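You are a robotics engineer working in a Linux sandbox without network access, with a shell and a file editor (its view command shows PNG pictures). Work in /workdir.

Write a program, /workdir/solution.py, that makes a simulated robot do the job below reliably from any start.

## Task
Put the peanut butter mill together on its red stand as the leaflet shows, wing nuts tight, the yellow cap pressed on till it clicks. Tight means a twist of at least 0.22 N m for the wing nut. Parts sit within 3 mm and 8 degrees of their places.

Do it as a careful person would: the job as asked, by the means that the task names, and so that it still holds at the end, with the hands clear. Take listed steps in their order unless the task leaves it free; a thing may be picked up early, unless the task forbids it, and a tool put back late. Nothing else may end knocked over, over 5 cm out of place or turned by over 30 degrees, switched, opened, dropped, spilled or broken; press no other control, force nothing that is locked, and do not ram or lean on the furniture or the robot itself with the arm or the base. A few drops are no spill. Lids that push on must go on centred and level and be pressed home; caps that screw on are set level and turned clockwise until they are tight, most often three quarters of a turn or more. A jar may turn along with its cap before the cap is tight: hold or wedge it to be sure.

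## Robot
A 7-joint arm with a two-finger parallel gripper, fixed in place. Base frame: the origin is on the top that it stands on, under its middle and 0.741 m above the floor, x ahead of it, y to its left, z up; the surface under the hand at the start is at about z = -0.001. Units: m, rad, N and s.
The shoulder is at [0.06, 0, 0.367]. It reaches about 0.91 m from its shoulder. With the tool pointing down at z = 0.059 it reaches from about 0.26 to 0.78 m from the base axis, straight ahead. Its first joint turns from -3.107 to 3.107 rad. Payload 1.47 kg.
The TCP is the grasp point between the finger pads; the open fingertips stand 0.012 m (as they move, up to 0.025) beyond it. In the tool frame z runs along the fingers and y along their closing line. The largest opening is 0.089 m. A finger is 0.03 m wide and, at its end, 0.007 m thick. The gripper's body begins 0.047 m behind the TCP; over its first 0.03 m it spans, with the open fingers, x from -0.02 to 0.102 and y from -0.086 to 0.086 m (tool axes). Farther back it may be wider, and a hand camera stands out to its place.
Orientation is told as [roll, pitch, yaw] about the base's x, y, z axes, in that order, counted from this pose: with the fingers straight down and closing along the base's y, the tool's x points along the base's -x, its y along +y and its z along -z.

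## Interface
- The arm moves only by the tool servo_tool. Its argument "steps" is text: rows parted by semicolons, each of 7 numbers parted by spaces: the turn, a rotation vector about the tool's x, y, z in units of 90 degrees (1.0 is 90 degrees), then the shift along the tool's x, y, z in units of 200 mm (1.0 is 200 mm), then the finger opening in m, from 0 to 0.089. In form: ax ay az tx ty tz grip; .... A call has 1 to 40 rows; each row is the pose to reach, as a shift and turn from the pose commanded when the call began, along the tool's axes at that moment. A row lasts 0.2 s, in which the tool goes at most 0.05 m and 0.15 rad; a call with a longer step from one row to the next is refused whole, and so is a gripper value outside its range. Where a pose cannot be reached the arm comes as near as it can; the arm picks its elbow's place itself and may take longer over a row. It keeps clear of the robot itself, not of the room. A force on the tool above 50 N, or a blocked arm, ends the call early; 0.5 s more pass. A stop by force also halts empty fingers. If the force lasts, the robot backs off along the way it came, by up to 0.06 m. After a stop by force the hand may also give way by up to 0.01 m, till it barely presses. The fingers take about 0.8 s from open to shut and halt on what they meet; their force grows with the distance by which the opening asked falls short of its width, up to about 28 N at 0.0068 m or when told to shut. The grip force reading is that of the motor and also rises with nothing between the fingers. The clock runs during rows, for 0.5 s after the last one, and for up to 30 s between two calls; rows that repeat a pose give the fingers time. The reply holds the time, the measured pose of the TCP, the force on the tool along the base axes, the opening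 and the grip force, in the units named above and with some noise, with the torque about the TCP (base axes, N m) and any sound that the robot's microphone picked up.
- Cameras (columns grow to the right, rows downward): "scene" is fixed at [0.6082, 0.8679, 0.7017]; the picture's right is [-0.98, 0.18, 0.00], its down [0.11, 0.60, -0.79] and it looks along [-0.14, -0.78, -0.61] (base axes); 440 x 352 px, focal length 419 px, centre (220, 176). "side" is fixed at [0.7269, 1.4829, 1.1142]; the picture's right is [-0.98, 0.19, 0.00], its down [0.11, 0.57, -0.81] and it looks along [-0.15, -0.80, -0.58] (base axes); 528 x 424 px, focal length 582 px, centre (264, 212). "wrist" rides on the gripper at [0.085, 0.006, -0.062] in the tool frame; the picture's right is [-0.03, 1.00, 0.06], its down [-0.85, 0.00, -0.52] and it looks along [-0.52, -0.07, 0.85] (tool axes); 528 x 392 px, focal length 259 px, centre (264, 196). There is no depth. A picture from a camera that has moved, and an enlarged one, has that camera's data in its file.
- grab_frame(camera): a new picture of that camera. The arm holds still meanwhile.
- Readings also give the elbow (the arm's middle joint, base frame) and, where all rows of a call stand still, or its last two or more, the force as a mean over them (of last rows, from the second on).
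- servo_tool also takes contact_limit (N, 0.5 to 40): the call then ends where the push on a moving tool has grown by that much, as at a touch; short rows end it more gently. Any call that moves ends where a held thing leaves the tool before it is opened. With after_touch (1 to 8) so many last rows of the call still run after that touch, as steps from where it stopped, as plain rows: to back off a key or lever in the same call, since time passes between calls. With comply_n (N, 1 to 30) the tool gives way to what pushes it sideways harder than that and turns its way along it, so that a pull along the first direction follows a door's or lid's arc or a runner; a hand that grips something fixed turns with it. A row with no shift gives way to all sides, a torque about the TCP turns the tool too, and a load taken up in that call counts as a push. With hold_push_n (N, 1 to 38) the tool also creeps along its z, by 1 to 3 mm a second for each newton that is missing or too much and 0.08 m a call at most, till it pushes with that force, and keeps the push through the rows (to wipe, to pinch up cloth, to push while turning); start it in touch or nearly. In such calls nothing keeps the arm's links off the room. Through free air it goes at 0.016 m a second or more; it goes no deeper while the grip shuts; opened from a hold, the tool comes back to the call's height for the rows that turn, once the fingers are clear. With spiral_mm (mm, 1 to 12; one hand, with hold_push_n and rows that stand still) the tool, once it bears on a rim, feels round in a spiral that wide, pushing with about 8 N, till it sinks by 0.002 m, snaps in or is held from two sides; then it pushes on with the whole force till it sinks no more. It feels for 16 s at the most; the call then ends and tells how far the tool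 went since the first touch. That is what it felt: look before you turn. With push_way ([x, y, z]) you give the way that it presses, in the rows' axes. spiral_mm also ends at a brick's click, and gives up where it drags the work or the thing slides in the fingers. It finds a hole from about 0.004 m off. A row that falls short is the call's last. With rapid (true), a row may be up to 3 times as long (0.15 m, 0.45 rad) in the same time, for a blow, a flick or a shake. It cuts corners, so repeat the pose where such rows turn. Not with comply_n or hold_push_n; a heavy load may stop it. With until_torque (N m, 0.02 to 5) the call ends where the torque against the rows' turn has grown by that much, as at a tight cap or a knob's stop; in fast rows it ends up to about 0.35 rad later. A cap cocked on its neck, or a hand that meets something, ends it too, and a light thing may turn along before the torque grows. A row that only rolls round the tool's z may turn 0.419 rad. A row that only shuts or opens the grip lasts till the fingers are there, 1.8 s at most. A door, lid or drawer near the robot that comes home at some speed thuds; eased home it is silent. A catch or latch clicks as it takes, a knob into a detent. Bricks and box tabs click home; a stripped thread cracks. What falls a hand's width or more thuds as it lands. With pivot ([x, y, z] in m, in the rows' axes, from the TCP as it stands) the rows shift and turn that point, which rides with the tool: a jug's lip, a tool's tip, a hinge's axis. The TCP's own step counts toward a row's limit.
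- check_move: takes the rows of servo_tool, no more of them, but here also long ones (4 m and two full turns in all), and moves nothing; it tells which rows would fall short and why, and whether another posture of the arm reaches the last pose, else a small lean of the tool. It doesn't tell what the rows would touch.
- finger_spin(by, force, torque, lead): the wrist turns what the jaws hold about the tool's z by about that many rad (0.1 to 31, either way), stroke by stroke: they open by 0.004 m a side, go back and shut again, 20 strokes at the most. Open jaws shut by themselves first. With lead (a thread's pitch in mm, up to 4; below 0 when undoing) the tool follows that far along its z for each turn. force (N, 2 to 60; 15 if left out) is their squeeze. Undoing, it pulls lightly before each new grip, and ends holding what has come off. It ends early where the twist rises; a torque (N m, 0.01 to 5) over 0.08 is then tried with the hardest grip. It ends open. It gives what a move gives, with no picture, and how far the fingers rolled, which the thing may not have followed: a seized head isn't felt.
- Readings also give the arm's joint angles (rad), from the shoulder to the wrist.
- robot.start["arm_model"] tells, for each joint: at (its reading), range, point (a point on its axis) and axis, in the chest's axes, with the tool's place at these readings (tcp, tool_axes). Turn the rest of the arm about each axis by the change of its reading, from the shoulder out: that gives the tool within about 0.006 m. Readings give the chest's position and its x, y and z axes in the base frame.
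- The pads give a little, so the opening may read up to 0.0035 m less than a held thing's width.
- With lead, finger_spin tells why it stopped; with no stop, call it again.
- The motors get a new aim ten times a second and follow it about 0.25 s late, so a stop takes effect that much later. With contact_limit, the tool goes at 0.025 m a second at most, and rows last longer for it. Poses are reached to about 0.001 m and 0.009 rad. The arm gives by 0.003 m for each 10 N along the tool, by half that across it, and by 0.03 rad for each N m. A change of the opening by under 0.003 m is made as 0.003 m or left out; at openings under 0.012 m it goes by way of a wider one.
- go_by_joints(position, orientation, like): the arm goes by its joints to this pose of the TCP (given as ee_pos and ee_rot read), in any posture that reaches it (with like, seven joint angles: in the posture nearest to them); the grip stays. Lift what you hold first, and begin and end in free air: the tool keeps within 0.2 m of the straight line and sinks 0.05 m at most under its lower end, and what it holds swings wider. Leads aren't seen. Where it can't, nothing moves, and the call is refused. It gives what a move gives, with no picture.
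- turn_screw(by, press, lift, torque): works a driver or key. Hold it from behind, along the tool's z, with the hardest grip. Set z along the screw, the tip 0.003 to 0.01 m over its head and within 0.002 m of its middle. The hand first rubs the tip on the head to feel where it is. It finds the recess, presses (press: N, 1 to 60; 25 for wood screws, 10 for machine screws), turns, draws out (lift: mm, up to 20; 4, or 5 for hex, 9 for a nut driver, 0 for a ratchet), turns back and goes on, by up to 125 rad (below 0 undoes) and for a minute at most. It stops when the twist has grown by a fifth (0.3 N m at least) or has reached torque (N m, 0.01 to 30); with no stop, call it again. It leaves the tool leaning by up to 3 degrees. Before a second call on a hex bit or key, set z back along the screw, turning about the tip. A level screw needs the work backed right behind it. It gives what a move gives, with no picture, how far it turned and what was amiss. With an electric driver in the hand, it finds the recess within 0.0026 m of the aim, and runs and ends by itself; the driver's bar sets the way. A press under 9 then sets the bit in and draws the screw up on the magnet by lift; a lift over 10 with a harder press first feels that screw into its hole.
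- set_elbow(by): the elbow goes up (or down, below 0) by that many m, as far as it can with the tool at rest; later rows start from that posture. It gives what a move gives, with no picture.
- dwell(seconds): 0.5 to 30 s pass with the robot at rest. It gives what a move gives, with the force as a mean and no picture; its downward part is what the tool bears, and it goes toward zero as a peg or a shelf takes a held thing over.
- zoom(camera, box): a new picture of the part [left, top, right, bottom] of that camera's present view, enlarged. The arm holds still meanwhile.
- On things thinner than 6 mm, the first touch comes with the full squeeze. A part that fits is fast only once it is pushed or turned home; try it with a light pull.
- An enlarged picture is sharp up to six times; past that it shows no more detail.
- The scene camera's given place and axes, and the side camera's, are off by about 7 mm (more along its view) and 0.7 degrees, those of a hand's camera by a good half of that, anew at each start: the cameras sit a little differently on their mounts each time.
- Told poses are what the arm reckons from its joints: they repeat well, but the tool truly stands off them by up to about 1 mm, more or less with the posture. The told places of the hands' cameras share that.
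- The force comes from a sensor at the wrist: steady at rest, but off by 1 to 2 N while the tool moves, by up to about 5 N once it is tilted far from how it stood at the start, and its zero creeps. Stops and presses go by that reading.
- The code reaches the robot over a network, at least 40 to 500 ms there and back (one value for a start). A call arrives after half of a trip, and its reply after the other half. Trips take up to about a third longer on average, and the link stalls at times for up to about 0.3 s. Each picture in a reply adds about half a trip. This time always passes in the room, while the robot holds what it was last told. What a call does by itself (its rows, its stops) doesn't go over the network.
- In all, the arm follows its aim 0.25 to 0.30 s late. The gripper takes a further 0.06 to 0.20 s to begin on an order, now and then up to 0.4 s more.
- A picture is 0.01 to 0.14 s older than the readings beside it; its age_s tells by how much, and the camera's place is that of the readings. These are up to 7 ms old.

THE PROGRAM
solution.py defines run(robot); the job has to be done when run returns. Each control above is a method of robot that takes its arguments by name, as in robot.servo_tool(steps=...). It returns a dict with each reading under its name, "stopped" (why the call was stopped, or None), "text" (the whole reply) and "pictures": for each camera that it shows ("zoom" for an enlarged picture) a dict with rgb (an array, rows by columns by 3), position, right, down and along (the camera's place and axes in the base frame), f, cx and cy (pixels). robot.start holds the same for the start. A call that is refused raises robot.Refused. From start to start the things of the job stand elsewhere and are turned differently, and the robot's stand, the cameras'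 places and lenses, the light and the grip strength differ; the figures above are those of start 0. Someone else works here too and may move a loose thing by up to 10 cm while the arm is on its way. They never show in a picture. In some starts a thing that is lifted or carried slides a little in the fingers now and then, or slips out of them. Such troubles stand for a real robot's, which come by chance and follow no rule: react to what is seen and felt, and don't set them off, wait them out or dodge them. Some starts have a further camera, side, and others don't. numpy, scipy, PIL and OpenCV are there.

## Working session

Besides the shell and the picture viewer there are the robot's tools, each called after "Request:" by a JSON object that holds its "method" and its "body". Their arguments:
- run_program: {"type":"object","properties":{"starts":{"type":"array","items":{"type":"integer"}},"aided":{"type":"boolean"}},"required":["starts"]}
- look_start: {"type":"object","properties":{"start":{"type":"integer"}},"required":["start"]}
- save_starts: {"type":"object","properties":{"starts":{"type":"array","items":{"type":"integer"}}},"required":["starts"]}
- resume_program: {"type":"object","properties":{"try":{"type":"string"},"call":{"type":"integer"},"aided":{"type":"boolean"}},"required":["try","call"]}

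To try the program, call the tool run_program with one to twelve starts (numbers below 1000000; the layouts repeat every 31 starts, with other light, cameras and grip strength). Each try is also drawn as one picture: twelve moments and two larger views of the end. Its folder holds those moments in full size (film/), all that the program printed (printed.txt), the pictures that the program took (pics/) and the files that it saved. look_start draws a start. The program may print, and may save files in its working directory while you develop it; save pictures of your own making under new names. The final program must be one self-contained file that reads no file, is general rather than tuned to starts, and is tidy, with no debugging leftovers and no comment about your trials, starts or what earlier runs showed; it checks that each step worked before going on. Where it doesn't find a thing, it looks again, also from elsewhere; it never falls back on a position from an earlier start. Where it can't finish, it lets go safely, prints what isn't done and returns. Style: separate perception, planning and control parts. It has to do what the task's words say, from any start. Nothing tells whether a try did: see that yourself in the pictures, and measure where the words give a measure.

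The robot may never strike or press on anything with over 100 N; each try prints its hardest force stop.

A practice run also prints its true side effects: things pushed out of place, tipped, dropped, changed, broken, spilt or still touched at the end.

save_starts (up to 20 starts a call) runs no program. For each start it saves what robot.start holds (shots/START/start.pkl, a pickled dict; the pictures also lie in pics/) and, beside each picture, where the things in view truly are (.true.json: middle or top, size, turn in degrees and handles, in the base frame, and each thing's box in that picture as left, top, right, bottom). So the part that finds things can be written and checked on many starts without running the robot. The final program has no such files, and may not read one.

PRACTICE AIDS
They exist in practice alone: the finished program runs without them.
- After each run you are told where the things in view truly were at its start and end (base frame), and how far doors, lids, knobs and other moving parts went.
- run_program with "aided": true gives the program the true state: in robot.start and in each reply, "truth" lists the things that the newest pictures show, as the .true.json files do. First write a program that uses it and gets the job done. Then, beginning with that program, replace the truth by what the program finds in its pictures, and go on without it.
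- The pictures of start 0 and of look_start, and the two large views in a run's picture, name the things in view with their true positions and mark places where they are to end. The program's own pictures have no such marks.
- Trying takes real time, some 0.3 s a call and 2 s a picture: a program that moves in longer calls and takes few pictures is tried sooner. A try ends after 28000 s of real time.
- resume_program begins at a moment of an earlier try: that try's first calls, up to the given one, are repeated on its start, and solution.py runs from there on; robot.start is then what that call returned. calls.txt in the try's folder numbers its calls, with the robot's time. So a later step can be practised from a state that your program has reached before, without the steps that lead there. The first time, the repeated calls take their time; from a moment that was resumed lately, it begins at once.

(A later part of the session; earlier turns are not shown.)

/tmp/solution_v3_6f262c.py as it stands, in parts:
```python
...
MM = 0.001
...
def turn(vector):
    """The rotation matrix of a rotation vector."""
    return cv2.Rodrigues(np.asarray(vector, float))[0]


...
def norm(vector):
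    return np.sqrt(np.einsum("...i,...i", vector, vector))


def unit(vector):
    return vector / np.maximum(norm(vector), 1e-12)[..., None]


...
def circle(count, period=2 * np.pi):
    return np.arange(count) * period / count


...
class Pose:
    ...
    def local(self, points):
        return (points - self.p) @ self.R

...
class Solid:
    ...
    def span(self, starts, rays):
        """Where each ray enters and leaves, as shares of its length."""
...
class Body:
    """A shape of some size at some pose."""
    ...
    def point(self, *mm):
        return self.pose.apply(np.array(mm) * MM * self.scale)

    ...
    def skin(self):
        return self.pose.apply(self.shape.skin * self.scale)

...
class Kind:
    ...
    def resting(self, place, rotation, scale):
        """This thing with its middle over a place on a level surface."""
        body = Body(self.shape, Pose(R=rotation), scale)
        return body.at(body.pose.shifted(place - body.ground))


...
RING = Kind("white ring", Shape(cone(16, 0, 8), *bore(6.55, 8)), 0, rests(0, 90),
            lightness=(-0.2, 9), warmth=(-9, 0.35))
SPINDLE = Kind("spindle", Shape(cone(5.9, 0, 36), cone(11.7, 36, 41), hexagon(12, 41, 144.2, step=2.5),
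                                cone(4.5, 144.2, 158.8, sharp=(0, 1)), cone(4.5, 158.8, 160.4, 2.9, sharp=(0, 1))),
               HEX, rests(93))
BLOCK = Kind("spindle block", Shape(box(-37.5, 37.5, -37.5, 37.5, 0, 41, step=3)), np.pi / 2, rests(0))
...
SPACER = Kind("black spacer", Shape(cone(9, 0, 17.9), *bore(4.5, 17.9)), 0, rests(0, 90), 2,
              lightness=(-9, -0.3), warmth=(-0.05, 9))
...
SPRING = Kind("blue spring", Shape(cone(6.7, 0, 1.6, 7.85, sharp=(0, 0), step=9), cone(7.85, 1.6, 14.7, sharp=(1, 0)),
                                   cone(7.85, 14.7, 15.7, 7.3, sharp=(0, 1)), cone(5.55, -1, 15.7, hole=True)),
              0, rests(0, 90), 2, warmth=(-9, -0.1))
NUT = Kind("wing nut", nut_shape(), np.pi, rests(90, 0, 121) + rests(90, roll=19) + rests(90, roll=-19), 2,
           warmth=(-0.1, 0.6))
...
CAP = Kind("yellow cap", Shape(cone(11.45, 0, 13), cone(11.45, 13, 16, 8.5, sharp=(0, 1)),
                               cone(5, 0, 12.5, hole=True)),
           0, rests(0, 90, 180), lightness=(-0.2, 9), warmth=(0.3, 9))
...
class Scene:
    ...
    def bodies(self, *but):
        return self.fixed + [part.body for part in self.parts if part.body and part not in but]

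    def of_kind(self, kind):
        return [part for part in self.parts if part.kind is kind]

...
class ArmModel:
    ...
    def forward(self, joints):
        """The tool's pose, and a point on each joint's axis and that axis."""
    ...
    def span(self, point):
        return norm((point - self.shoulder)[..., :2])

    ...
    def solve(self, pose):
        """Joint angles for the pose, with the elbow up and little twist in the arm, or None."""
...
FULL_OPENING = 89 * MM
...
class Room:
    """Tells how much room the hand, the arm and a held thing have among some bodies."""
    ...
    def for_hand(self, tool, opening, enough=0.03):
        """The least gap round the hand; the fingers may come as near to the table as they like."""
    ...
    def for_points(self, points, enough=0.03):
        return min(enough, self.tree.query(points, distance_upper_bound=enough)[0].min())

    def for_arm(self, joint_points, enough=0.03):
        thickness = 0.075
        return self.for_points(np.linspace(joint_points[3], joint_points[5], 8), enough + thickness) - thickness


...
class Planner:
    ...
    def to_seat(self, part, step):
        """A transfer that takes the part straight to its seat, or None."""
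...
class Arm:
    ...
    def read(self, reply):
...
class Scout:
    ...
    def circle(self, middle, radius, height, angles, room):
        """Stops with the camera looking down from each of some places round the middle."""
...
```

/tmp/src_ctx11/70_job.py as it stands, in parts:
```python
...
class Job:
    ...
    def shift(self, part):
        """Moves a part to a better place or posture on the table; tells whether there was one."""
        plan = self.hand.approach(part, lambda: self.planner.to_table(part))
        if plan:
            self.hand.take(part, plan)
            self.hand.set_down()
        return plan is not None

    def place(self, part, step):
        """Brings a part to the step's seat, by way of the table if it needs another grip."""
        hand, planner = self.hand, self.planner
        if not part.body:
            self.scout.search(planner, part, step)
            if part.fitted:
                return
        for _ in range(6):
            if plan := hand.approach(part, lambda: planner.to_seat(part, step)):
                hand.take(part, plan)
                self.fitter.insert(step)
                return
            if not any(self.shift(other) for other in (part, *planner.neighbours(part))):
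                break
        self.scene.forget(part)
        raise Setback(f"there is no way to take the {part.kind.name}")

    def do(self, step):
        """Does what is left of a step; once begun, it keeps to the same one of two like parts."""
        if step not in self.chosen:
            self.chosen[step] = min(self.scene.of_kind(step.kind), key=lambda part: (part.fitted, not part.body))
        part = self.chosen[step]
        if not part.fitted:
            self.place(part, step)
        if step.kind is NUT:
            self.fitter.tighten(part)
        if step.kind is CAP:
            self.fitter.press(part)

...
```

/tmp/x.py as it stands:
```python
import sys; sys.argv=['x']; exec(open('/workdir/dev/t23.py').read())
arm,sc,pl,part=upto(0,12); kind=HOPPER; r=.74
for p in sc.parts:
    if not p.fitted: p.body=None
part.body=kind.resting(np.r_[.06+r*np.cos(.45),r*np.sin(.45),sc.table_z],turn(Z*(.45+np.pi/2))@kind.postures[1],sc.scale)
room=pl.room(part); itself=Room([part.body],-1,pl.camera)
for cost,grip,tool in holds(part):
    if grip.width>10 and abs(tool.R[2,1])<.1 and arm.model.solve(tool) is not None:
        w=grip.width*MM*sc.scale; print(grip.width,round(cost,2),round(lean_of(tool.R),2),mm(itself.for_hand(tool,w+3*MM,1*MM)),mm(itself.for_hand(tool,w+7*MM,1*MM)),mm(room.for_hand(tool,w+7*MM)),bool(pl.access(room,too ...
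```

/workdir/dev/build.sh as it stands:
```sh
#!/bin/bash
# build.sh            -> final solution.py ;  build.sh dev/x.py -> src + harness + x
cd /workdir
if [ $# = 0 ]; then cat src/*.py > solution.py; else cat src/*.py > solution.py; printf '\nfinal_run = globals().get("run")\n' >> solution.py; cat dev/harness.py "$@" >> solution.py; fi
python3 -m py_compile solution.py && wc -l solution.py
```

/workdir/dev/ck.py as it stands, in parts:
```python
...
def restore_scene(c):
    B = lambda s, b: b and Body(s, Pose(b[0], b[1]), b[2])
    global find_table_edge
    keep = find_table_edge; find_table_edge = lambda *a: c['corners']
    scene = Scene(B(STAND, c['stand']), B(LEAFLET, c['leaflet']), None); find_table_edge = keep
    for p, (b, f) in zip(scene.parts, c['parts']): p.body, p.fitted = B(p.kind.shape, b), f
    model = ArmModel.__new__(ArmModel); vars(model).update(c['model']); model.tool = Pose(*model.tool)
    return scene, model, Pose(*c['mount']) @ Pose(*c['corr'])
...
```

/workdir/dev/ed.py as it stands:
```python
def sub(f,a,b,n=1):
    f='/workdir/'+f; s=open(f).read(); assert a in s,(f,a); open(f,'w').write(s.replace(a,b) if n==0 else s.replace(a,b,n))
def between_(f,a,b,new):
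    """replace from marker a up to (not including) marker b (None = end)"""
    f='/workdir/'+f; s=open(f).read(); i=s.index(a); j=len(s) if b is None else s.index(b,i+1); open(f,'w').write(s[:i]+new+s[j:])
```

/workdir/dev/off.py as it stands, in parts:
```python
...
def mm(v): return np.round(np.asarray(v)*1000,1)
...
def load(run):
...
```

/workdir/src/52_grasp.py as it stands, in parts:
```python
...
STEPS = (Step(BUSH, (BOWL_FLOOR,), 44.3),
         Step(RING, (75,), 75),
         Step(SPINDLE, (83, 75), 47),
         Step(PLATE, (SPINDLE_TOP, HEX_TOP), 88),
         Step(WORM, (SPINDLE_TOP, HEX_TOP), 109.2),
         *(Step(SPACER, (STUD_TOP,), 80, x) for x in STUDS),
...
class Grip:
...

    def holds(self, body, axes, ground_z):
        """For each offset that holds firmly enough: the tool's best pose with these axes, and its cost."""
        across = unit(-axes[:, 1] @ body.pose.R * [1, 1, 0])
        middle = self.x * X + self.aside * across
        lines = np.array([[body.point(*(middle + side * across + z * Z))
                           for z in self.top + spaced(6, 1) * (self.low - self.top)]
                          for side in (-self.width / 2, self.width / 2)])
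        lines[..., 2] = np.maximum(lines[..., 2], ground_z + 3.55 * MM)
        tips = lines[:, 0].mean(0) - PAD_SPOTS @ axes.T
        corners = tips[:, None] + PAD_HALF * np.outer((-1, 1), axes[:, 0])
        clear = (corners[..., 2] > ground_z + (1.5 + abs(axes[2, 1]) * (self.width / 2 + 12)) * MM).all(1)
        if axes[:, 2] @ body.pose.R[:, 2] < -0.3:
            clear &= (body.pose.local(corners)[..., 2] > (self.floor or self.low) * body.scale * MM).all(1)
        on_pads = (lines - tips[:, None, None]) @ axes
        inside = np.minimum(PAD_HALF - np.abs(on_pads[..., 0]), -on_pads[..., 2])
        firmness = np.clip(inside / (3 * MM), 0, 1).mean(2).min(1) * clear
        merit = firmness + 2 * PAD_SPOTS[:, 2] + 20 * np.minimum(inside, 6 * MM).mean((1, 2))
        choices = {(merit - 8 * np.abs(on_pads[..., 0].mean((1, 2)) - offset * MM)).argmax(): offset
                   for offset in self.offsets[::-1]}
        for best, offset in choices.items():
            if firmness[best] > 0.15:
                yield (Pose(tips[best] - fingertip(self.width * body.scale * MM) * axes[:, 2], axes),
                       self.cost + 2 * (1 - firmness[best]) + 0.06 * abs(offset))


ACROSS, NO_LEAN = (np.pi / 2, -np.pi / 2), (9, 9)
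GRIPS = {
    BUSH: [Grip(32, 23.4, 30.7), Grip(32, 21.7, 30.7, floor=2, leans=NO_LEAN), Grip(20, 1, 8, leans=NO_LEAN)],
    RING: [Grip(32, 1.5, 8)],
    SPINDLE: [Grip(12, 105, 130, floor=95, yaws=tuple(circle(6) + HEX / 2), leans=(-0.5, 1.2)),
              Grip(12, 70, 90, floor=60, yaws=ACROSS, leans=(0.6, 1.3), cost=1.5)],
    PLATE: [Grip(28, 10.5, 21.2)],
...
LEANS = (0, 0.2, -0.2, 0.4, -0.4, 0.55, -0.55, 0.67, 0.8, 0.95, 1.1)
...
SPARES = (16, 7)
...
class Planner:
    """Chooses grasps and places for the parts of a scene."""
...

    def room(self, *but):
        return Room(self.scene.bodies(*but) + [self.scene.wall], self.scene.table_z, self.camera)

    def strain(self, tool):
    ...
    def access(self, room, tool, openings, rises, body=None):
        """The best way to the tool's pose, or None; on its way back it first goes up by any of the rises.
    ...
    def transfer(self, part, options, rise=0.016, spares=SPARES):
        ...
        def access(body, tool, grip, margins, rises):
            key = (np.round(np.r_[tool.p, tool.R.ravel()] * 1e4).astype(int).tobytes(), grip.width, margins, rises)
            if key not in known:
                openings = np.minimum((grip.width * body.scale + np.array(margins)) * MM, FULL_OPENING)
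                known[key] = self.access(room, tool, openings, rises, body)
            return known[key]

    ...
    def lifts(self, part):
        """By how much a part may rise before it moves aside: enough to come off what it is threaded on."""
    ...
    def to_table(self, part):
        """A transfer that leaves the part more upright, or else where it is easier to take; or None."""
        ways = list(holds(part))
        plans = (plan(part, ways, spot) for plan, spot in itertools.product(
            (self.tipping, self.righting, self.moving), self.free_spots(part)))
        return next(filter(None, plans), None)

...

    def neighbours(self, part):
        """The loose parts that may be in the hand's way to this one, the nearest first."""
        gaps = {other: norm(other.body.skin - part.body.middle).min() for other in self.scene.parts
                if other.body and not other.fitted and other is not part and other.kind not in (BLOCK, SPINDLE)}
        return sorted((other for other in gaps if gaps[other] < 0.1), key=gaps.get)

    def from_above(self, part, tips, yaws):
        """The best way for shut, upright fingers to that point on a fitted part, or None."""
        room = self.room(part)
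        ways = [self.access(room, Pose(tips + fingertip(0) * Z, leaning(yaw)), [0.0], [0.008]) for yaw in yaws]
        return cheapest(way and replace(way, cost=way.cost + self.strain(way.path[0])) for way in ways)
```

```bash
cd /workdir && python - <<'E'
exec(open('dev/ed.py').read())
f='src/52_grasp.py'
sub(f,'''    def holds(self, body, axes, ground_z):
''','''    def openings(self, body, spares):
        """The openings that are wider than the body by these spares (mm)."""
        return np.minimum((self.width * body.scale + np.array(spares)) * MM, FULL_OPENING)

    def holds(self, body, axes, ground_z):
''')
sub(f,'''                openings = np.minimum((grip.width * body.scale + np.array(margins)) * MM, FULL_OPENING)
                known[key] = self.access(room, tool, openings, rises, body)
''','''                known[key] = self.access(room, tool, grip.openings(body, margins), rises, body)
''')
sub(f,'''    def room(self, *but):
        return Room(self.scene.bodies(*but) + [self.scene.wall], self.scene.table_z, self.camera)
''','''    def room(self, *but, more=()):
        return Room([*self.scene.bodies(*but), self.scene.wall, *more], self.scene.table_z, self.camera)
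''')
between_(f,'    def neighbours(self, part):','    def from_above(','''    def loose_parts(self):
        """The parts that lie about and may be moved."""
        return [part for part in self.scene.parts
                if part.body and not part.fitted and part.kind not in (BLOCK, SPINDLE)]

    def neighbours(self, part):
        """The loose parts that may be in the hand's way to this one, the nearest first."""
        gaps = {other: norm(other.body.skin - part.body.middle).min() for other in self.loose_parts()}
        return sorted((other for other in gaps if gaps[other] < 0.1 and other is not part), key=gaps.get)

    def gets_boxed_in(self, part):
        """Whether the mill, as it will have grown by a loose part's turn, leaves the hand no sure way to that part."""
        stand, body = self.scene.stand, part.body
        outward = (body.middle - stand.pose.p) * [1, 1, 0]
        if norm(outward) > 0.2:
            return False
        earlier = STEPS[:max(k for k, step in enumerate(STEPS) if step.kind is part.kind)]
        mill = [Body(step.kind.shape, Pose(stand.point(step.x, 0, step.seat) + 5 * MM * unit(outward),
                                           stand.pose.R @ turn(Z * yaw)), stand.scale)
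                for step in earlier for yaw in circle(4 if step.kind is NUT else 1, np.pi)]
        room = self.room(*self.loose_parts(), more=mill)
        return not any(self.access(room, tool, grip.openings(body, SPARES), self.lifts(part), body)
                       for _, grip, tool in holds(part))

''')
f='src/70_job.py'
sub(f,'''        if not part.fitted:
            self.place(part, step)
''','''        if not part.fitted:
            self.make_room(part)
            self.place(part, step)
''')
sub(f,'''    def place(self, part, step):
''','''    def make_room(self, part):
        """Before a part is fitted, moves away the other ones that the growing mill would box in."""
        for other in self.planner.loose_parts() if part.body else ():
            if other is not part and self.planner.gets_boxed_in(other):
                self.shift(other)

    def place(self, part, step):
''')
E
awk 'length>120' src/*.py; cat > dev/t54.py <<'E'
exec(open('/workdir/dev/off.py').read()); exec(open('/workdir/dev/ck.py').read())
cks={}
for f in sorted(glob.glob('runs/*_start*/ck_0.pkl')): cks[int(f.split('start')[1].split('/')[0])%31]=f
for L in sorted(cks):
    c=pickle.load(open(cks[L],'rb')); scene,model,mount=restore_scene(c); pl=Planner(model,scene,mount); t0=time.time()
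    b=[p for p in pl.loose_parts() if pl.gets_boxed_in(p)]; t1=time.time()-t0
    print(L,'%.1fs'%t1,[(p.kind.name,(t:=pl.to_table(p)) and round(t.cost,1)) for p in b],end='; ',flush=True)
E
python dev/t54.py
```

```text
0 0.2s []; 1 0.2s []; 2 0.7s []; 3 0.3s []; 4 0.3s []; 5 1.2s []; 6 0.6s []; 7 0.1s []; 8 0.5s []; 9 0.7s []; 10 0.3s []; 11 0.1s []; 12 1.2s []; 13 0.7s []; 14 0.9s [('wing nut', np.float64(5.0))]; 15 0.2s []; 16 0.6s []; 17 0.4s []; 18 0.6s []; 19 0.2s []; 20 0.4s []; 21 0.1s []; 22 0.1s []; 23 0.3s []; 24 0.6s []; 25 0.1s []; 26 0.4s []; 27 0.2s []; 28 0.4s []; 29 0.3s []; 30 0.1s []; 
```

```bash
cd /workdir && grep -h -B2 "PRINT Setback: the arm did not get through" runs/03[0-9]_start*/out.txt runs/04*_start*/out.txt | cut -c1-230 | tail -40
```

```text
  [489] servo t974  [ 325.1 -294.6   25.2] F [ 0.3 -0.1  0.5] M [0.02 0.04 0.01] w 35.5 27.5 
  [490] servo t976  [ 324.7 -295.7   94.6] F [0.7 0.4 0. ] M [-0.04  0.1   0.  ] w 21.1 1.7 stopped in row 5: the held thing left the tool; the commanded pose is now the measured one
PRINT Setback: the arm did not get through.
--
seated True [-0.3  2.1  0. ] [-0.   0.  15.4] [0.54 0.97] d[-0.7  1.1  0.4] yaw 2.0 tilt 0
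  [401] servo t655 {'contact_limit': 6} [600.2 -49.9 164.4] F [ 0.1  0.4 -0.6] M [-0.07  0.01  0.  ] w 14.0 0.0 stopped in row 6: the force on the tool changed by as much as was asked; the commanded pose now lies on the row's line
PRINT Setback: the arm did not get through.
--
  REFUSED go_by_joints it found no way there; nothing moved
  [817] servo t1024  [112.7 519.7 105. ] F [-0.5 -0.2 -0.9] M [-0.01 -0.1   0.02] w 20.9 28.3 stopped in row 1: the arm was blocked (arm near the robot's body); the commanded pose is now the measured one
PRINT Setback: the arm did not get through.
--
  REFUSED go_by_joints it found no way there; nothing moved
  [843] servo t1063  [141.3 509.  157.9] F [ 0.1 -0.5 -0.5] M [ 0.02 -0.01  0.  ] w 20.9 27.4 stopped in row 2: the arm was blocked (arm near the robot's body); the commanded pose is now the measured one
PRINT Setback: the arm did not get through.
--
  REFUSED go_by_joints it found no way there; nothing moved
  [156] servo t182  [332.5 -17.7 161.6] F [ 0.2  1.6 -0.6] M [-0.21  0.   -0.13] w 42.7 0.0 out of reach, approached as far as the arm can: row 3 (row 3: the arm would meet the robot's body; short by 0.025 m and 0.07 rad)
PRINT Setback: the arm did not get through.
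--
  [497] servo t1002  [175.4 118.7  28.4] F [ 0.4 -0.3  0.7] M [0.03 0.01 0.03] w 21.7 27.8 
  [498] servo t1004  [179.5 116.3  52.9] F [-0.2 -0.6  0.3] M [ 0.09 -0.05  0.  ] w 21.7 27.8 stopped in row 4: the arm was blocked (arm near the robot's body); the commanded pose is now the measured one
PRINT Setback: the arm did not get through.
--
  [422] servo t828  [463.3 -52.2 152.3] F [-0.1 -0.6 -0.4] M [ 0.14 -0.01  0.  ] w 13.9 0.2 
  [423] servo t831 {'contact_limit': 6} [463.4 -51.6 160.7] F [-0.4 -0.2  0.7] M [0.12 0.   0.  ] w 13.9 0.1 stopped in row 5: the force on the tool changed by as much as was asked; the commanded pose now lies on the row's line, a
PRINT Setback: the arm did not get through.
--
  [761] servo t1328  [174.7 118.4  29. ] F [ 0.9 -0.1  3.7] M [-0.12  0.1   0.07] w 21.6 22.7 
  [762] servo t1329  [175.6 117.5  43.9] F [0.8 0.3 0.2] M [-0.07  0.09  0.06] w 21.6 22.8 stopped in row 3: the arm was blocked (arm near the robot's body); the commanded pose is now the measured one
PRINT Setback: the arm did not get through.
```

```bash
cd /workdir && cat > dev/t55.py <<'E'
exec(open('/workdir/dev/off.py').read()); exec(open('/workdir/dev/ck.py').read())
seed=int(sys.argv[1]); rng=np.random.default_rng(seed); T0=time.time(); out=[]
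while time.time()-T0<float(sys.argv[2]):
    k=rng.choice([5,6,8,9,10,11,14,14,0,1,4]); f=rng.choice(sorted(glob.glob(f'runs/0[34]*_start*/ck_{k}.pkl')))
    c=pickle.load(open(f,'rb')); scene,model,mount=restore_scene(c); pl=Planner(model,scene,mount); st=scene.stand; step=STEPS[k]
    part=[p for p in scene.of_kind(step.kind) if not p.fitted][0]
    low=st.skin[st.skin[:,2]<scene.table_z+0.03]
    while True:
        place=st.pose.p+np.r_[rng.uniform(-.15,.15,2),0]; pi=rng.integers(len(part.kind.postures)); yaw=rng.uniform(0,6.3)
        b=part.kind.resting(place,turn(Z*yaw)@part.kind.postures[pi],scene.scale)
        loc=np.abs(st.pose.local(b.skin)[:,:2]); half=np.abs(st.pose.local(low)[:,:2]).max(0)
        gap=norm(np.maximum(loc-half,0)).min()
        if 0.001<gap<0.04 and pl.room(part).for_points(b.skin)>0.001: break
    part.body=b
    ok=bool(pl.to_seat(part,step) or pl.to_table(part)); ok2=ok
    if not ok:
        for o in pl.neighbours(part): o.body=None
        ok2=bool(pl.to_seat(part,step) or pl.to_table(part))
    print(int(ok),int(ok2),k,part.kind.name,pi,'gap',mm(gap),'loc',mm(st.pose.local(b.middle))[:2],'span %.2f'%model.span(b.middle),f,flush=True)
    out.append((ok,ok2,k,f,place,pi,yaw)); pickle.dump(out,open(f'/tmp/mc_{seed}.pkl','wb'))
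E
for s in 1 2; do python dev/t55.py $s 520 > /tmp/t55_$s.txt 2>&1 & done; wait; cat /tmp/t55_?.txt | cut -c1-3 | sort | uniq -c; grep -h "^0 0" /tmp/t55_?.txt
```

```text
     45 0 0
     12 0 1
    795 1 1
0 0 6 black spacer 1 gap 1.3 loc [ 79.3 -67.2] span 0.29 runs/040_start209/ck_6.pkl
0 0 14 yellow cap 0 gap 12.1 loc [ 12.4 -83.6] span 0.30 runs/037_start102/ck_14.pkl
0 0 11 wing nut 1 gap 3.4 loc [-97.   20.4] span 0.49 runs/034_start86/ck_11.pkl
0 0 14 yellow cap 1 gap 3.8 loc [ 20.  -69.4] span 0.28 runs/031_start74/ck_14.pkl
0 0 8 blue spring 0 gap 4.0 loc [ 93.9 -25.8] span 0.27 runs/041_start154/ck_8.pkl
0 0 0 brass bush 1 gap 4.5 loc [-102.1   58.1] span 0.48 runs/030_start71/ck_0.pkl
0 0 4 feed worm 1 gap 34.1 loc [-147.7  -19.9] span 0.49 runs/032_start80/ck_4.pkl
0 0 8 blue spring 1 gap 3.4 loc [  6.6 -72.9] span 0.38 runs/034_start91/ck_8.pkl
0 0 9 blue spring 1 gap 9.2 loc [-96.4 -26.8] span 0.46 runs/041_start147/ck_9.pkl
0 0 9 blue spring 0 gap 10.4 loc [ 27.  -74.6] span 0.34 runs/040_start210/ck_9.pkl
0 0 11 wing nut 3 gap 4.3 loc [-99.6  18.7] span 0.48 runs/030_start68/ck_11.pkl
0 0 14 yellow cap 2 gap 19.7 loc [-108.4  -19.7] span 0.48 runs/040_start210/ck_14.pkl
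0 0 9 blue spring 1 gap 3.3 loc [ 46.7 -71.4] span 0.37 runs/035_start114/ck_9.pkl
0 0 14 yellow cap 2 gap 2.1 loc [-49.6  68.7] span 0.40 runs/034_start87/ck_14.pkl
0 0 0 brass bush 2 gap 11.4 loc [-106.2  -50.7] span 0.52 runs/033_start83/ck_0.pkl
0 0 6 black spacer 0 gap 14.0 loc [-105.6  -29.8] span 0.43 runs/030_start71/ck_6.pkl
0 0 5 black spacer 0 gap 1.1 loc [ 25.7 -69.9] span 0.32 runs/044_start316/ck_5.pkl
0 0 11 wing nut 3 gap 1.5 loc [ 91.3 -11.8] span 0.34 runs/041_start151/ck_11.pkl
0 0 6 black spacer 0 gap 3.2 loc [-90.3 -20.6] span 0.46 runs/033_start85/ck_6.pkl
0 0 8 blue spring 0 gap 2.2 loc [ -4.4 -69.1] span 0.39 runs/034_start91/ck_8.pkl
0 0 5 black spacer 1 gap 3.1 loc [-28.5 -70.3] span 0.40 runs/031_start73/ck_5.pkl
0 0 14 yellow cap 0 gap 10.0 loc [-39. -79.] span 0.45 runs/035_start114/ck_14.pkl
0 0 1 white ring 0 gap 1.7 loc [-98.4   9.6] span 0.51 runs/041_start153/ck_1.pkl
0 0 8 blue spring 1 gap 2.6 loc [ 92.6 -53.6] span 0.26 runs/030_start70/ck_8.pkl
0 0 9 blue spring 1 gap 5.4 loc [-34.2 -73.3] span 0.44 runs/035_start114/ck_9.pkl
0 0 9 blue spring 0 gap 6.1 loc [-29.5 -73.5] span 0.36 runs/032_start78/ck_9.pkl
0 0 9 blue spring 0 gap 10.5 loc [-100.9   57.7] span 0.47 runs/030_start71/ck_9.pkl
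0 0 5 black spacer 1 gap 11.4 loc [-99.7 -13.6] span 0.47 runs/041_start147/ck_5.pkl
0 0 9 blue spring 1 gap 11.4 loc [ 19.7 -77.3] span 0.34 runs/030_start64/ck_9.pkl
0 0 6 black spacer 1 gap 23.2 loc [  3.9 -90.2] span 0.34 runs/033_start85/ck_6.pkl
0 0 6 black spacer 1 gap 25.6 loc [-104.6  -88.4] span 0.43 runs/032_start80/ck_6.pkl
0 0 9 blue spring 0 gap 3.2 loc [ 87.2 -16.9] span 0.34 runs/041_start151/ck_9.pkl
0 0 10 wing nut 0 gap 27.4 loc [-118.1   41.7] span 0.52 runs/034_start86/ck_10.pkl
0 0 14 yellow cap 2 gap 12.1 loc [101. -35.] span 0.58 runs/032_start81/ck_14.pkl
0 0 14 yellow cap 2 gap 4.5 loc [ 20.1 -71.1] span 0.36 runs/034_start89/ck_14.pkl
0 0 14 yellow cap 1 gap 3.6 loc [-94. -22.] span 0.45 runs/044_start316/ck_14.pkl
0 0 10 wing nut 1 gap 1.6 loc [ 15.9 -75.6] span 0.32 runs/034_start90/ck_10.pkl
0 0 14 yellow cap 0 gap 1.9 loc [ 35.2 -70.1] span 0.33 runs/033_start85/ck_14.pkl
0 0 8 blue spring 0 gap 2.4 loc [-87.2 -38.1] span 0.39 runs/031_start74/ck_8.pkl
0 0 14 yellow cap 0 gap 31.1 loc [-125.1  -47. ] span 0.44 runs/030_start71/ck_14.pkl
0 0 14 yellow cap 0 gap 6.4 loc [94.4 13.8] span 0.30 runs/041_start152/ck_14.pkl
0 0 9 blue spring 1 gap 10.7 loc [ 16.8 -78.1] span 0.31 runs/030_start70/ck_9.pkl
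0 0 11 wing nut 1 gap 1.3 loc [-91.8  15.1] span 0.51 runs/034_start91/ck_11.pkl
0 0 6 black spacer 0 gap 5.0 loc [-33.6 -70.5] span 0.46 runs/037_start112/ck_6.pkl
0 0 11 wing nut 2 gap 4.9 loc [ 25.7 -74. ] span 0.27 runs/031_start74/ck_11.pkl
```

```bash
cd /workdir && grep -n "SMALL =" src/*.py; sed -n '/^GRIPS = /,/^ENDWAYS/p' src/52_grasp.py | sed -n 6,11p; cat > dev/t56.py <<'E'
exec(open('/workdir/dev/off.py').read()); exec(open('/workdir/dev/ck.py').read())
cases=[c for s in (1,2) for c in pickle.load(open(f'/tmp/mc_{s}.pkl','rb')) if not c[1]]
mode=sys.argv[1]; _lg=lump_grips
if 'a' in mode:
    def lump_grips(body): return [replace(g,offsets=(0,11,-11)) for g in _lg(body)]
if 'b' in mode: LEANS=LEANS+(-0.7,-0.85,1.25)
if 'c' in mode:
    for k in (SPRING,SPACER,CAP,RING): GRIPS[k]=GRIPS[k]+[replace(GRIPS[k][0],offsets=(13,-13),leans=NO_LEAN,cost=1.0)]
res='';t0=time.time()
for ok,ok2,k,f,place,pi,yaw in cases:
    c=pickle.load(open(f,'rb')); scene,model,mount=restore_scene(c); pl=Planner(model,scene,mount); step=STEPS[k]
    part=[p for p in scene.of_kind(step.kind) if not p.fitted][0]
    part.body=part.kind.resting(place,turn(Z*yaw)@part.kind.postures[pi],scene.scale)
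    for o in pl.neighbours(part): o.body=None
    res+=str(int(bool(pl.to_table(part))))
print(mode,res,res.count('1'),len(res),round(time.time()-t0))
E
for m in ac abc; do timeout 560 python dev/t56.py $m > /tmp/t56_$m.txt 2>&1 & done; wait; cat /tmp/t56_*.txt
```

```text
src/35_survey.py:198:SMALL = 0.025
    PLATE: [Grip(28, 10.5, 21.2)],
    WORM: [Grip(21, 46, 66, floor=42), Grip(33, 12, 34, floor=4, leans=NO_LEAN, cost=2.0)],
    SPACER: [Grip(18, 6, 17.9, floor=2.5)],
    UPPER: [Grip(52, 11, 25.4)],
    SPRING: [Grip(15.7, 3, 15.7, floor=2)],
    NUT: [Grip(38, 12.6, 20.3, floor=-12, yaws=ACROSS, leans=(-1.4, 1.6)),
abc 000000000000000000000001000001100000000100000 4 45 90
ac 000000000000000000000001000001100000000100000 4 45 81
```

```bash
cd /workdir && cat > dev/t57.py <<'E'
exec(open('/workdir/dev/off.py').read()); exec(open('/workdir/dev/ck.py').read())
cases=[c for s in (1,2) for c in pickle.load(open(f'/tmp/mc_{s}.pkl','rb')) if not c[1]]
for ok,ok2,k,f,place,pi,yaw in cases[int(sys.argv[1])::2]:
    c=pickle.load(open(f,'rb')); scene,model,mount=restore_scene(c); pl=Planner(model,scene,mount); step=STEPS[k]
    part=[p for p in scene.of_kind(step.kind) if not p.fitted][0]
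    part.body=part.kind.resting(place,turn(Z*yaw)@part.kind.postures[pi],scene.scale)
    for o in pl.neighbours(part): o.body=None
    room=pl.room(part); n=np.zeros(6,int); bare=pl.room(*pl.loose_parts())
    for cost,grip,tool in holds(part):
        op=grip.openings(part.body,SPARES); n[0]+=1
        if n[5]<1 and pl.access(bare,tool,op,pl.lifts(part),part.body): n[5]+=1
        if room.for_hand(tool,op[-1],1*MM)<=0.8*MM: continue
        n[1]+=1; q=model.solve(tool)
        if q is None: continue
        n[2]+=1
        if room.for_arm(model.forward(q)[1])<0.01: continue
        n[3]+=1
        n[4]+=bool(pl.access(room,tool,op,pl.lifts(part),part.body))
    blk=scene.of_kind(BLOCK)[0].body
    print(k,part.kind.name,pi,mm(scene.stand.pose.local(part.body.middle))[:2],'span %.2f'%model.span(place),'blk %.0f'%(1e3*norm(blk.skin-part.body.middle).min()),n,flush=True)
E
for s in 0 1; do python dev/t57.py $s > /tmp/t57_$s.txt 2>&1 & done; wait; echo "holds, hand fits, ik, arm, access, access without loose"; cat /tmp/t57_?.txt
```

```text
holds, hand fits, ik, arm, access, access without loose
6 black spacer 1 [ 79.3 -67.2] span 0.29 blk 199 [286   4   3   0   0   0]
11 wing nut 1 [-97.   20.4] span 0.49 blk 16 [344   0   0   0   0   0]
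8 blue spring 0 [ 93.9 -25.8] span 0.27 blk 323 [312   3   1   0   0   0]
4 feed worm 1 [-147.7  -19.9] span 0.49 blk 20 [179   3   1   1   0   0]
9 blue spring 1 [-96.4 -26.8] span 0.46 blk 16 [282   0   0   0   0   0]
11 wing nut 3 [-99.6  18.7] span 0.48 blk 111 [264   0   0   0   0   0]
9 blue spring 1 [ 46.7 -71.4] span 0.37 blk 135 [282   6   1   1   0   0]
0 brass bush 2 [-106.2  -50.7] span 0.52 blk 13 [1200    1    0    0    0    0]
5 black spacer 0 [ 25.7 -69.9] span 0.32 blk 236 [360   1   0   0   0   0]
6 black spacer 0 [-90.3 -20.6] span 0.46 blk 23 [312   0   0   0   0   0]
5 black spacer 1 [-28.5 -70.3] span 0.40 blk 146 [286   2   1   1   0   0]
1 white ring 0 [-98.4   9.6] span 0.51 blk 106 [312   1   1   1   0   0]
9 blue spring 1 [-34.2 -73.3] span 0.44 blk 59 [282   1   0   0   0   0]
9 blue spring 0 [-100.9   57.7] span 0.47 blk 24 [312   0   0   0   0   0]
9 blue spring 1 [ 19.7 -77.3] span 0.34 blk 210 [282   7   3   0   0   0]
6 black spacer 1 [-104.6  -88.4] span 0.43 blk 11 [289   0   0   0   0   0]
10 wing nut 0 [-118.1   41.7] span 0.52 blk 19 [294   0   0   0   0   0]
14 yellow cap 2 [ 20.1 -71.1] span 0.36 blk 260 [336   4   0   0   0   0]
10 wing nut 1 [ 15.9 -75.6] span 0.32 blk 282 [344   7   0   0   0   0]
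8 blue spring 0 [-87.2 -38.1] span 0.39 blk 152 [312   3   3   3   0   0]
14 yellow cap 0 [94.4 13.8] span 0.30 blk 366 [312   3   1   1   0   0]
11 wing nut 1 [-91.8  15.1] span 0.51 blk 111 [348   0   0   0   0   0]
11 wing nut 2 [ 25.7 -74. ] span 0.27 blk 260 [270   2   1   0   0   0]
14 yellow cap 0 [ 12.4 -83.6] span 0.30 blk 141 [312   6   2   1   0   0]
14 yellow cap 1 [ 20.  -69.4] span 0.28 blk 254 [292   0   0   0   0   0]
0 brass bush 1 [-102.1   58.1] span 0.48 blk 24 [505   0   0   0   0   0]
8 blue spring 1 [  6.6 -72.9] span 0.38 blk 236 [284   4   1   1   0   0]
9 blue spring 0 [ 27.  -74.6] span 0.34 blk 160 [312   4   2   0   0   0]
14 yellow cap 2 [-108.4  -19.7] span 0.48 blk 20 [336   0   0   0   0   0]
14 yellow cap 2 [-49.6  68.7] span 0.40 blk 217 [336   0   0   0   0   0]
6 black spacer 0 [-105.6  -29.8] span 0.43 blk 21 [312   0   0   0   0   0]
11 wing nut 3 [ 91.3 -11.8] span 0.34 blk 327 [264   7   4   1   0   0]
8 blue spring 0 [ -4.4 -69.1] span 0.39 blk 225 [312   1   1   1   0   0]
14 yellow cap 0 [-39. -79.] span 0.45 blk 53 [312   1   1   1   0   0]
8 blue spring 1 [ 92.6 -53.6] span 0.26 blk 318 [282   7   5   1   0   0]
9 blue spring 0 [-29.5 -73.5] span 0.36 blk 159 [312   3   0   0   0   0]
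5 black spacer 1 [-99.7 -13.6] span 0.47 blk 19 [286   0   0   0   0   0]
6 black spacer 1 [  3.9 -90.2] span 0.34 blk 123 [286  15   4   3   0   0]
9 blue spring 0 [ 87.2 -16.9] span 0.34 blk 323 [312   4   1   0   0   0]
14 yellow cap 2 [101. -35.] span 0.58 blk 281 [336  28   6   1   0   0]
14 yellow cap 1 [-94. -22.] span 0.45 blk 110 [293   0   0   0   0   0]
14 yellow cap 0 [ 35.2 -70.1] span 0.33 blk 151 [312   0   0   0   0   0]
14 yellow cap 0 [-125.1  -47. ] span 0.44 blk 21 [312   1   1   0   0   0]
9 blue spring 1 [ 16.8 -78.1] span 0.31 blk 240 [282   6   1   0   0   0]
6 black spacer 0 [-33.6 -70.5] span 0.46 blk 160 [312   0   0   0   0   0]
```

```bash
cd /workdir && awk 'length>120' src/*.py; dev/build.sh; md5sum solution.py; rm -rf /tmp/src_ctx11b; cp -r src /tmp/src_ctx11b; python -m pyflakes solution.py 2>&1 | head
```

```text
2501 solution.py
5218fb0e92d10860b3924ba6dbce4ab0  solution.py
python3.13: No module named pyflakes
```

Request:
{"method": "run_program", "body": {"starts": [448,449,450,452,453,455]}}

```text
start 448: the program ran to its end; ended at 1093 s after 517 calls; force stops 0; side effects: none; picture: runs/048_start448/film.png
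truly, at the start (base frame, m): brass bush middle [0.697, 0.437, 0.008], turned -79.0 degrees; white thrust ring middle [0.384, 0.44, -0.003], turned -123.0 degrees; mill spindle middle [0.614, 0.401, 0.078], turned 170.0 degrees; toothed grinding plate middle [0.345, 0.342, 0.003], turned -64.0 degrees; feed worm middle [0.601, 0.585, 0.025], turned -137.0 degrees; red upper plate middle [0.581, 0.157, 0.005], turned -126.0 degrees; black spacer middle [0.26, 0.221, 0.002], turned -26.0 degrees; blue spring middle [0.573, 0.288, 0.001], turned 101.0 degrees; black spacer middle [0.223, 0.195, 0.002], turned -56.0 degrees; blue spring middle [0.317, -0.083, 0.001], turned -177.0 degrees; steel hopper middle [0.784, 0.209, 0.022], turned -11.0 degrees; mill crank middle [0.302, 0.119, 0.023], turned -154.0 degrees; wing nut middle [0.335, -0.162, 0.001], turned -147.0 degrees; wing nut middle [0.496, 0.281, 0.001], turned 146.0 degrees; yellow end cap middle [0.519, 0.366, 0.001], turned -54.0 degrees; leaflet middle [0.627, -0.114, 0.133], turned -131.0 degrees
truly, at the end (base frame, m): brass bush middle [0.438, 0.191, 0.052], turned -77.0 degrees; white thrust ring middle [0.438, 0.192, 0.071], turned -76.0 degrees; mill spindle middle [0.438, 0.191, 0.119], turned 167.0 degrees; toothed grinding plate middle [0.438, 0.191, 0.091], turned -73.0 degrees; feed worm middle [0.438, 0.19, 0.134], turned -133.0 degrees; red upper plate middle [0.438, 0.191, 0.104], turned -133.0 degrees; black spacer middle [0.39, 0.138, 0.082], turned -7.0 degrees; blue spring middle [0.487, 0.245, 0.108], turned 101.0 degrees; black spacer middle [0.487, 0.244, 0.082], turned 141.0 degrees; blue spring middle [0.389, 0.139, 0.108], turned -142.0 degrees; steel hopper middle [0.438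, 0.191, 0.135], turned 37.0 degrees; mill crank middle [0.402, 0.151, 0.194], turned -133.0 degrees; wing nut middle [0.487, 0.245, 0.127], turned 116.0 degrees; wing nut middle [0.39, 0.139, 0.127], turned 21.0 degrees; yellow end cap middle [0.438, 0.19, 0.198], turned -67.0 degrees
The mill is put together.

start 449: the program ran to its end; ended at 1009 s after 533 calls; force stops 0; side effects: none; picture: runs/048_start449/film.png
truly, at the start (base frame, m): brass bush middle [0.717, 0.14, 0.01], turned -109.0 degrees; white thrust ring middle [0.58, 0.345, -0.001], turned -122.0 degrees; mill spindle middle [0.659, 0.066, 0.076], turned -162.0 degrees; toothed grinding plate middle [0.309, 0.178, 0.005], turned -123.0 degrees; feed worm middle [0.641, 0.385, 0.026], turned -115.0 degrees; red upper plate middle [0.331, -0.265, 0.007], turned 90.0 degrees; black spacer middle [0.597, -0.08, 0.003], turned -50.0 degrees; blue spring middle [0.374, -0.042, 0.002], turned 114.0 degrees; black spacer middle [0.279, -0.093, 0.003], turned -158.0 degrees; blue spring middle [0.35, 0.091, 0.002], turned -138.0 degrees; steel hopper middle [0.819, 0.235, 0.023], turned 96.0 degrees; mill crank middle [0.492, -0.128, 0.023], turned -42.0 degrees; wing nut middle [0.474, 0.243, 0.003], turned 168.0 degrees; wing nut middle [0.43, 0.22, 0.003], turned 20.0 degrees; yellow end cap middle [0.378, -0.143, 0.002], turned 50.0 degrees
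truly, at the end (base frame, m): brass bush middle [0.468, 0.059, 0.052], turned -110.0 degrees; white thrust ring middle [0.467, 0.059, 0.07], turned -104.0 degrees; mill spindle middle [0.467, 0.059, 0.116], turned -123.0 degrees; toothed grinding plate middle [0.468, 0.06, 0.089], turned -4.0 degrees; feed worm middle [0.468, 0.06, 0.131], turned -124.0 degrees; red upper plate middle [0.467, 0.06, 0.101], turned -135.0 degrees; black spacer middle [0.418, 0.011, 0.08], turned -171.0 degrees; black spacer middle [0.516, 0.108, 0.08], turned -98.0 degrees; steel hopper middle [0.468, 0.06, 0.131], turned 110.0 degrees; mill crank middle [0.439, 0.017, 0.188], turned -123.0 degrees; wing nut middle [0.418, 0.011, 0.124], turned 8.0 degrees; wing nut middle [0.516, 0.108, 0.124], turned 55.0 degrees; yellow end cap middle [0.467, 0.059, 0.191], turned 95.0 degrees; spindle block middle [0.659, 0.066, 0.014], turned -134.0 degrees
Setback: the hopper is not between the fingers.
Setback: the hopper is not where it was.
The mill is put together.

start 450: the program ran to its end; ended at 1398 s after 1301 calls; force stops 0; side effects: none; picture: runs/048_start450/film.png
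truly, at the start (base frame, m): brass bush middle [0.509, 0.38, 0.013], turned 18.0 degrees; white thrust ring middle [0.816, 0.215, 0.001], turned 119.0 degrees; mill spindle middle [0.539, 0.287, 0.081], turned -11.0 degrees; toothed grinding plate middle [0.584, 0.096, 0.008], turned 58.0 degrees; feed worm middle [0.455, -0.016, 0.03], turned -146.0 degrees; red upper plate middle [0.29, -0.112, 0.01], turned -110.0 degrees; black spacer middle [0.435, 0.324, 0.006], turned 128.0 degrees; blue spring middle [0.233, 0.214, 0.005], turned -2.0 degrees; black spacer middle [0.325, 0.249, 0.006], turned -36.0 degrees; blue spring middle [0.257, 0.089, 0.005], turned -126.0 degrees; steel hopper middle [0.679, 0.196, 0.026], turned 180.0 degrees; mill crank middle [0.485, -0.088, 0.027], turned -124.0 degrees; wing nut middle [0.28, -0.222, 0.006], turned -55.0 degrees; wing nut middle [0.363, 0.463, 0.006], turned 140.0 degrees; yellow end cap middle [0.363, 0.195, 0.005], turned 167.0 degrees; spindle block middle [0.539, 0.287, 0.018], turned -128.0 degrees
truly, at the end (base frame, m): brass bush middle [0.428, 0.086, 0.056], turned -6.0 degrees; white thrust ring middle [0.428, 0.086, 0.075], turned 155.0 degrees; mill spindle middle [0.464, 0.346, 0.025], turned 109.0 degrees; toothed grinding plate middle [0.584, 0.096, 0.008], turned 58.0 degrees; feed worm middle [0.455, -0.016, 0.03], turned -146.0 degrees; red upper plate middle [0.29, -0.112, 0.01], turned -110.0 degrees; black spacer middle [0.435, 0.324, 0.006], turned 128.0 degrees; blue spring middle [0.233, 0.214, 0.005], turned -2.0 degrees; black spacer middle [0.325, 0.249, 0.006], turned -36.0 degrees; blue spring middle [0.257, 0.089, 0.005], turned -126.0 degrees; steel hopper middle [0.679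, 0.196, 0.026], turned 180.0 degrees; mill crank middle [0.485, -0.088, 0.027], turned -124.0 degrees; wing nut middle [0.28, -0.222, 0.006], turned -55.0 degrees; wing nut middle [0.363, 0.463, 0.006], turned 140.0 degrees; yellow end cap middle [0.363, 0.195, 0.005], turned 167.0 degrees; leaflet middle [0.732, -0.058, 0.121], turned -121.0 degrees
Setback: the spindle slipped out of the fingers.
Setback: the spindle is not to be seen.
Setback: there is no way to take the spindle.
Setback: the spindle is not where it was.
Setback: the spindle is not to be seen.
Setback: there is no way to take the spindle.
Setback: the spindle is not where it was.
Setback: the spindle is not to be seen.
Setback: there is no way to take the spindle.
Setback: the spindle is not where it was.
Setback: the spindle is not to be seen.
Setback: there is no way to take the spindle.
Setback: the spindle is not to be seen.
Setback: there is no way to take the spindle.
Setback: there is no way to take the spindle.
Not done: spindle, toothed plate, feed worm, black spacer, black spacer, upper plate, blue spring, blue spring, wing nut, wing nut, hopper, crank, yellow cap

start 452: the program ran to its end; ended at 1097 s after 584 calls; force stops 0; side effects: none; picture: runs/048_start452/film.png
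truly, at the start (base frame, m): brass bush middle [0.343, 0.341, 0.015], turned 2.0 degrees; white thrust ring middle [0.556, 0.093, 0.004], turned 143.0 degrees; mill spindle middle [0.479, 0.231, 0.083], turned -28.0 degrees; toothed grinding plate middle [0.704, 0.338, 0.01], turned 55.0 degrees; feed worm middle [0.823, 0.118, 0.032], turned -106.0 degrees; red upper plate middle [0.253, -0.08, 0.012], turned -143.0 degrees; black spacer middle [0.254, 0.175, 0.009], turned 89.0 degrees; blue spring middle [0.266, 0.027, 0.008], turned 37.0 degrees; black spacer middle [0.289, 0.129, 0.009], turned -20.0 degrees; blue spring middle [0.58, -0.032, 0.008], turned -143.0 degrees; steel hopper middle [0.636, 0.174, 0.029], turned -142.0 degrees; mill crank middle [0.458, -0.074, 0.029], turned 90.0 degrees; wing nut middle [0.38, -0.262, 0.008], turned 131.0 degrees; wing nut middle [0.382, -0.143, 0.008], turned 116.0 degrees; yellow end cap middle [0.536, 0.482, 0.008], turned 177.0 degrees; leaflet middle [0.642, -0.207, 0.133], turned -142.0 degrees
truly, at the end (base frame, m): brass bush middle [0.412, 0.069, 0.058], turned -33.0 degrees; white thrust ring middle [0.412, 0.07, 0.077], turned 139.0 degrees; mill spindle middle [0.412, 0.07, 0.124], turned -19.0 degrees; toothed grinding plate middle [0.412, 0.07, 0.096], turned 41.0 degrees; feed worm middle [0.412, 0.069, 0.138], turned -139.0 degrees; red upper plate middle [0.412, 0.07, 0.108], turned 40.0 degrees; black spacer middle [0.465, 0.115, 0.087], turned 70.0 degrees; black spacer middle [0.358, 0.025, 0.087], turned -175.0 degrees; steel hopper middle [0.411, 0.07, 0.139], turned -100.0 degrees; mill crank middle [0.372, 0.036, 0.197], turned -139.0 degrees; wing nut middle [0.358, 0.024, 0.131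], turned -143.0 degrees; wing nut middle [0.465, 0.115, 0.131], turned 20.0 degrees; yellow end cap middle [0.411, 0.07, 0.2], turned 143.0 degrees; spindle block middle [0.479, 0.231, 0.02], turned -125.0 degrees
Setback: the hopper does not go down to its seat.
The mill is put together.

start 453: the program ran to its end; ended at 967 s after 529 calls; force stops 0; side effects: none; picture: runs/048_start453/film.png
truly, at the start (base frame, m): brass bush middle [0.602, 0.037, 0.013], turned 76.0 degrees; white thrust ring middle [0.484, 0.108, 0.002], turned -115.0 degrees; mill spindle middle [0.321, -0.018, 0.079], turned -93.0 degrees; toothed grinding plate middle [0.644, -0.205, 0.008], turned -96.0 degrees; feed worm middle [0.237, -0.16, 0.029], turned -67.0 degrees; red upper plate middle [0.715, -0.052, 0.01], turned -19.0 degrees; black spacer middle [0.585, -0.23, 0.007], turned 52.0 degrees; blue spring middle [0.269, 0.135, 0.006], turned 50.0 degrees; black spacer middle [0.796, -0.144, 0.007], turned 139.0 degrees; blue spring middle [0.75, -0.162, 0.006], turned -6.0 degrees; steel hopper middle [0.471, -0.3, 0.026], turned 85.0 degrees; mill crank middle [0.767, 0.138, 0.027], turned 87.0 degrees; wing nut middle [0.593, 0.137, 0.006], turned -7.0 degrees; wing nut middle [0.293, -0.125, 0.006], turned 101.0 degrees; yellow end cap middle [0.488, -0.221, 0.006], turned 52.0 degrees; leaflet middle [0.511, 0.305, 0.124], turned 1.0 degrees
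truly, at the end (base frame, m): brass bush middle [0.532, -0.052, 0.054], turned 62.0 degrees; white thrust ring middle [0.532, -0.052, 0.073], turned -159.0 degrees; mill spindle middle [0.532, -0.052, 0.118], turned -119.0 degrees; toothed grinding plate middle [0.532, -0.052, 0.091], turned -119.0 degrees; feed worm middle [0.532, -0.052, 0.132], turned -59.0 degrees; red upper plate middle [0.532, -0.051, 0.103], turned 0.0 degrees; black spacer middle [0.463, -0.052, 0.083], turned -95.0 degrees; blue spring middle [0.6, -0.05, 0.107], turned 69.0 degrees; black spacer middle [0.599, -0.05, 0.083], turned -112.0 degrees; blue spring middle [0.464, -0.052, 0.107], turned -5.0 degrees; steel hopper middle [0.532, -0.052, 0.133], turned 162.0 degrees; mill crank middle [0.582, -0.051, 0.189], turned 1.0 degrees; wing nut middle [0.464, -0.052, 0.125], turned 22.0 degrees; wing nut middle [0.599, -0.051, 0.125], turned -160.0 degrees; yellow end cap middle [0.532, -0.052, 0.192], turned 82.0 degrees; spindle block middle [0.321, -0.018, 0.018], turned -5.0 degrees
Setback: the black spacer is not between the fingers.
Setback: the black spacer is not where it was.
The mill is put together.

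start 455: the program ran to its end; ended at 938 s after 501 calls; force stops 0; side effects: none; picture: runs/048_start455/film.png
truly, at the start (base frame, m): brass bush middle [0.358, 0.274, 0.011], turned -124.0 degrees; white thrust ring middle [0.614, -0.071, 0.0], turned 173.0 degrees; mill spindle middle [0.519, 0.222, 0.078], turned -149.0 degrees; toothed grinding plate middle [0.381, -0.042, 0.006], turned -176.0 degrees; feed worm middle [0.662, 0.282, 0.028], turned -123.0 degrees; red upper plate middle [0.353, 0.129, 0.008], turned 126.0 degrees; black spacer middle [0.316, -0.035, 0.005], turned 18.0 degrees; blue spring middle [0.285, 0.113, 0.004], turned 90.0 degrees; black spacer middle [0.382, -0.193, 0.005], turned -27.0 degrees; blue spring middle [0.445, -0.143, 0.004], turned 26.0 degrees; steel hopper middle [0.772, 0.369, 0.024], turned -103.0 degrees; mill crank middle [0.457, -0.221, 0.025], turned 46.0 degrees; wing nut middle [0.574, 0.332, 0.004], turned 118.0 degrees; wing nut middle [0.826, 0.141, 0.004], turned 0.0 degrees; yellow end cap middle [0.258, -0.229, 0.004], turned 37.0 degrees; spindle block middle [0.519, 0.222, 0.016], turned -114.0 degrees
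truly, at the end (base frame, m): brass bush middle [0.508, 0.058, 0.053], turned -154.0 degrees; white thrust ring middle [0.507, 0.059, 0.072], turned 157.0 degrees; mill spindle middle [0.508, 0.059, 0.118], turned -137.0 degrees; toothed grinding plate middle [0.508, 0.059, 0.091], turned 163.0 degrees; feed worm middle [0.508, 0.059, 0.132], turned -137.0 degrees; red upper plate middle [0.508, 0.059, 0.103], turned -136.0 degrees; black spacer middle [0.457, 0.011, 0.082], turned 90.0 degrees; black spacer middle [0.558, 0.107, 0.082], turned -117.0 degrees; steel hopper middle [0.507, 0.059, 0.133], turned -160.0 degrees; mill crank middle [0.47, 0.024, 0.19], turned -137.0 degrees; wing nut middle [0.558, 0.106, 0.125], turned -121.0 degrees; wing nut middle [0.458, 0.011, 0.125], turned 140.0 degrees; yellow end cap middle [0.507, 0.059, 0.193], turned 95.0 degrees; spindle block middle [0.519, 0.222, 0.016], turned -114.0 degrees
The mill is put together.
```

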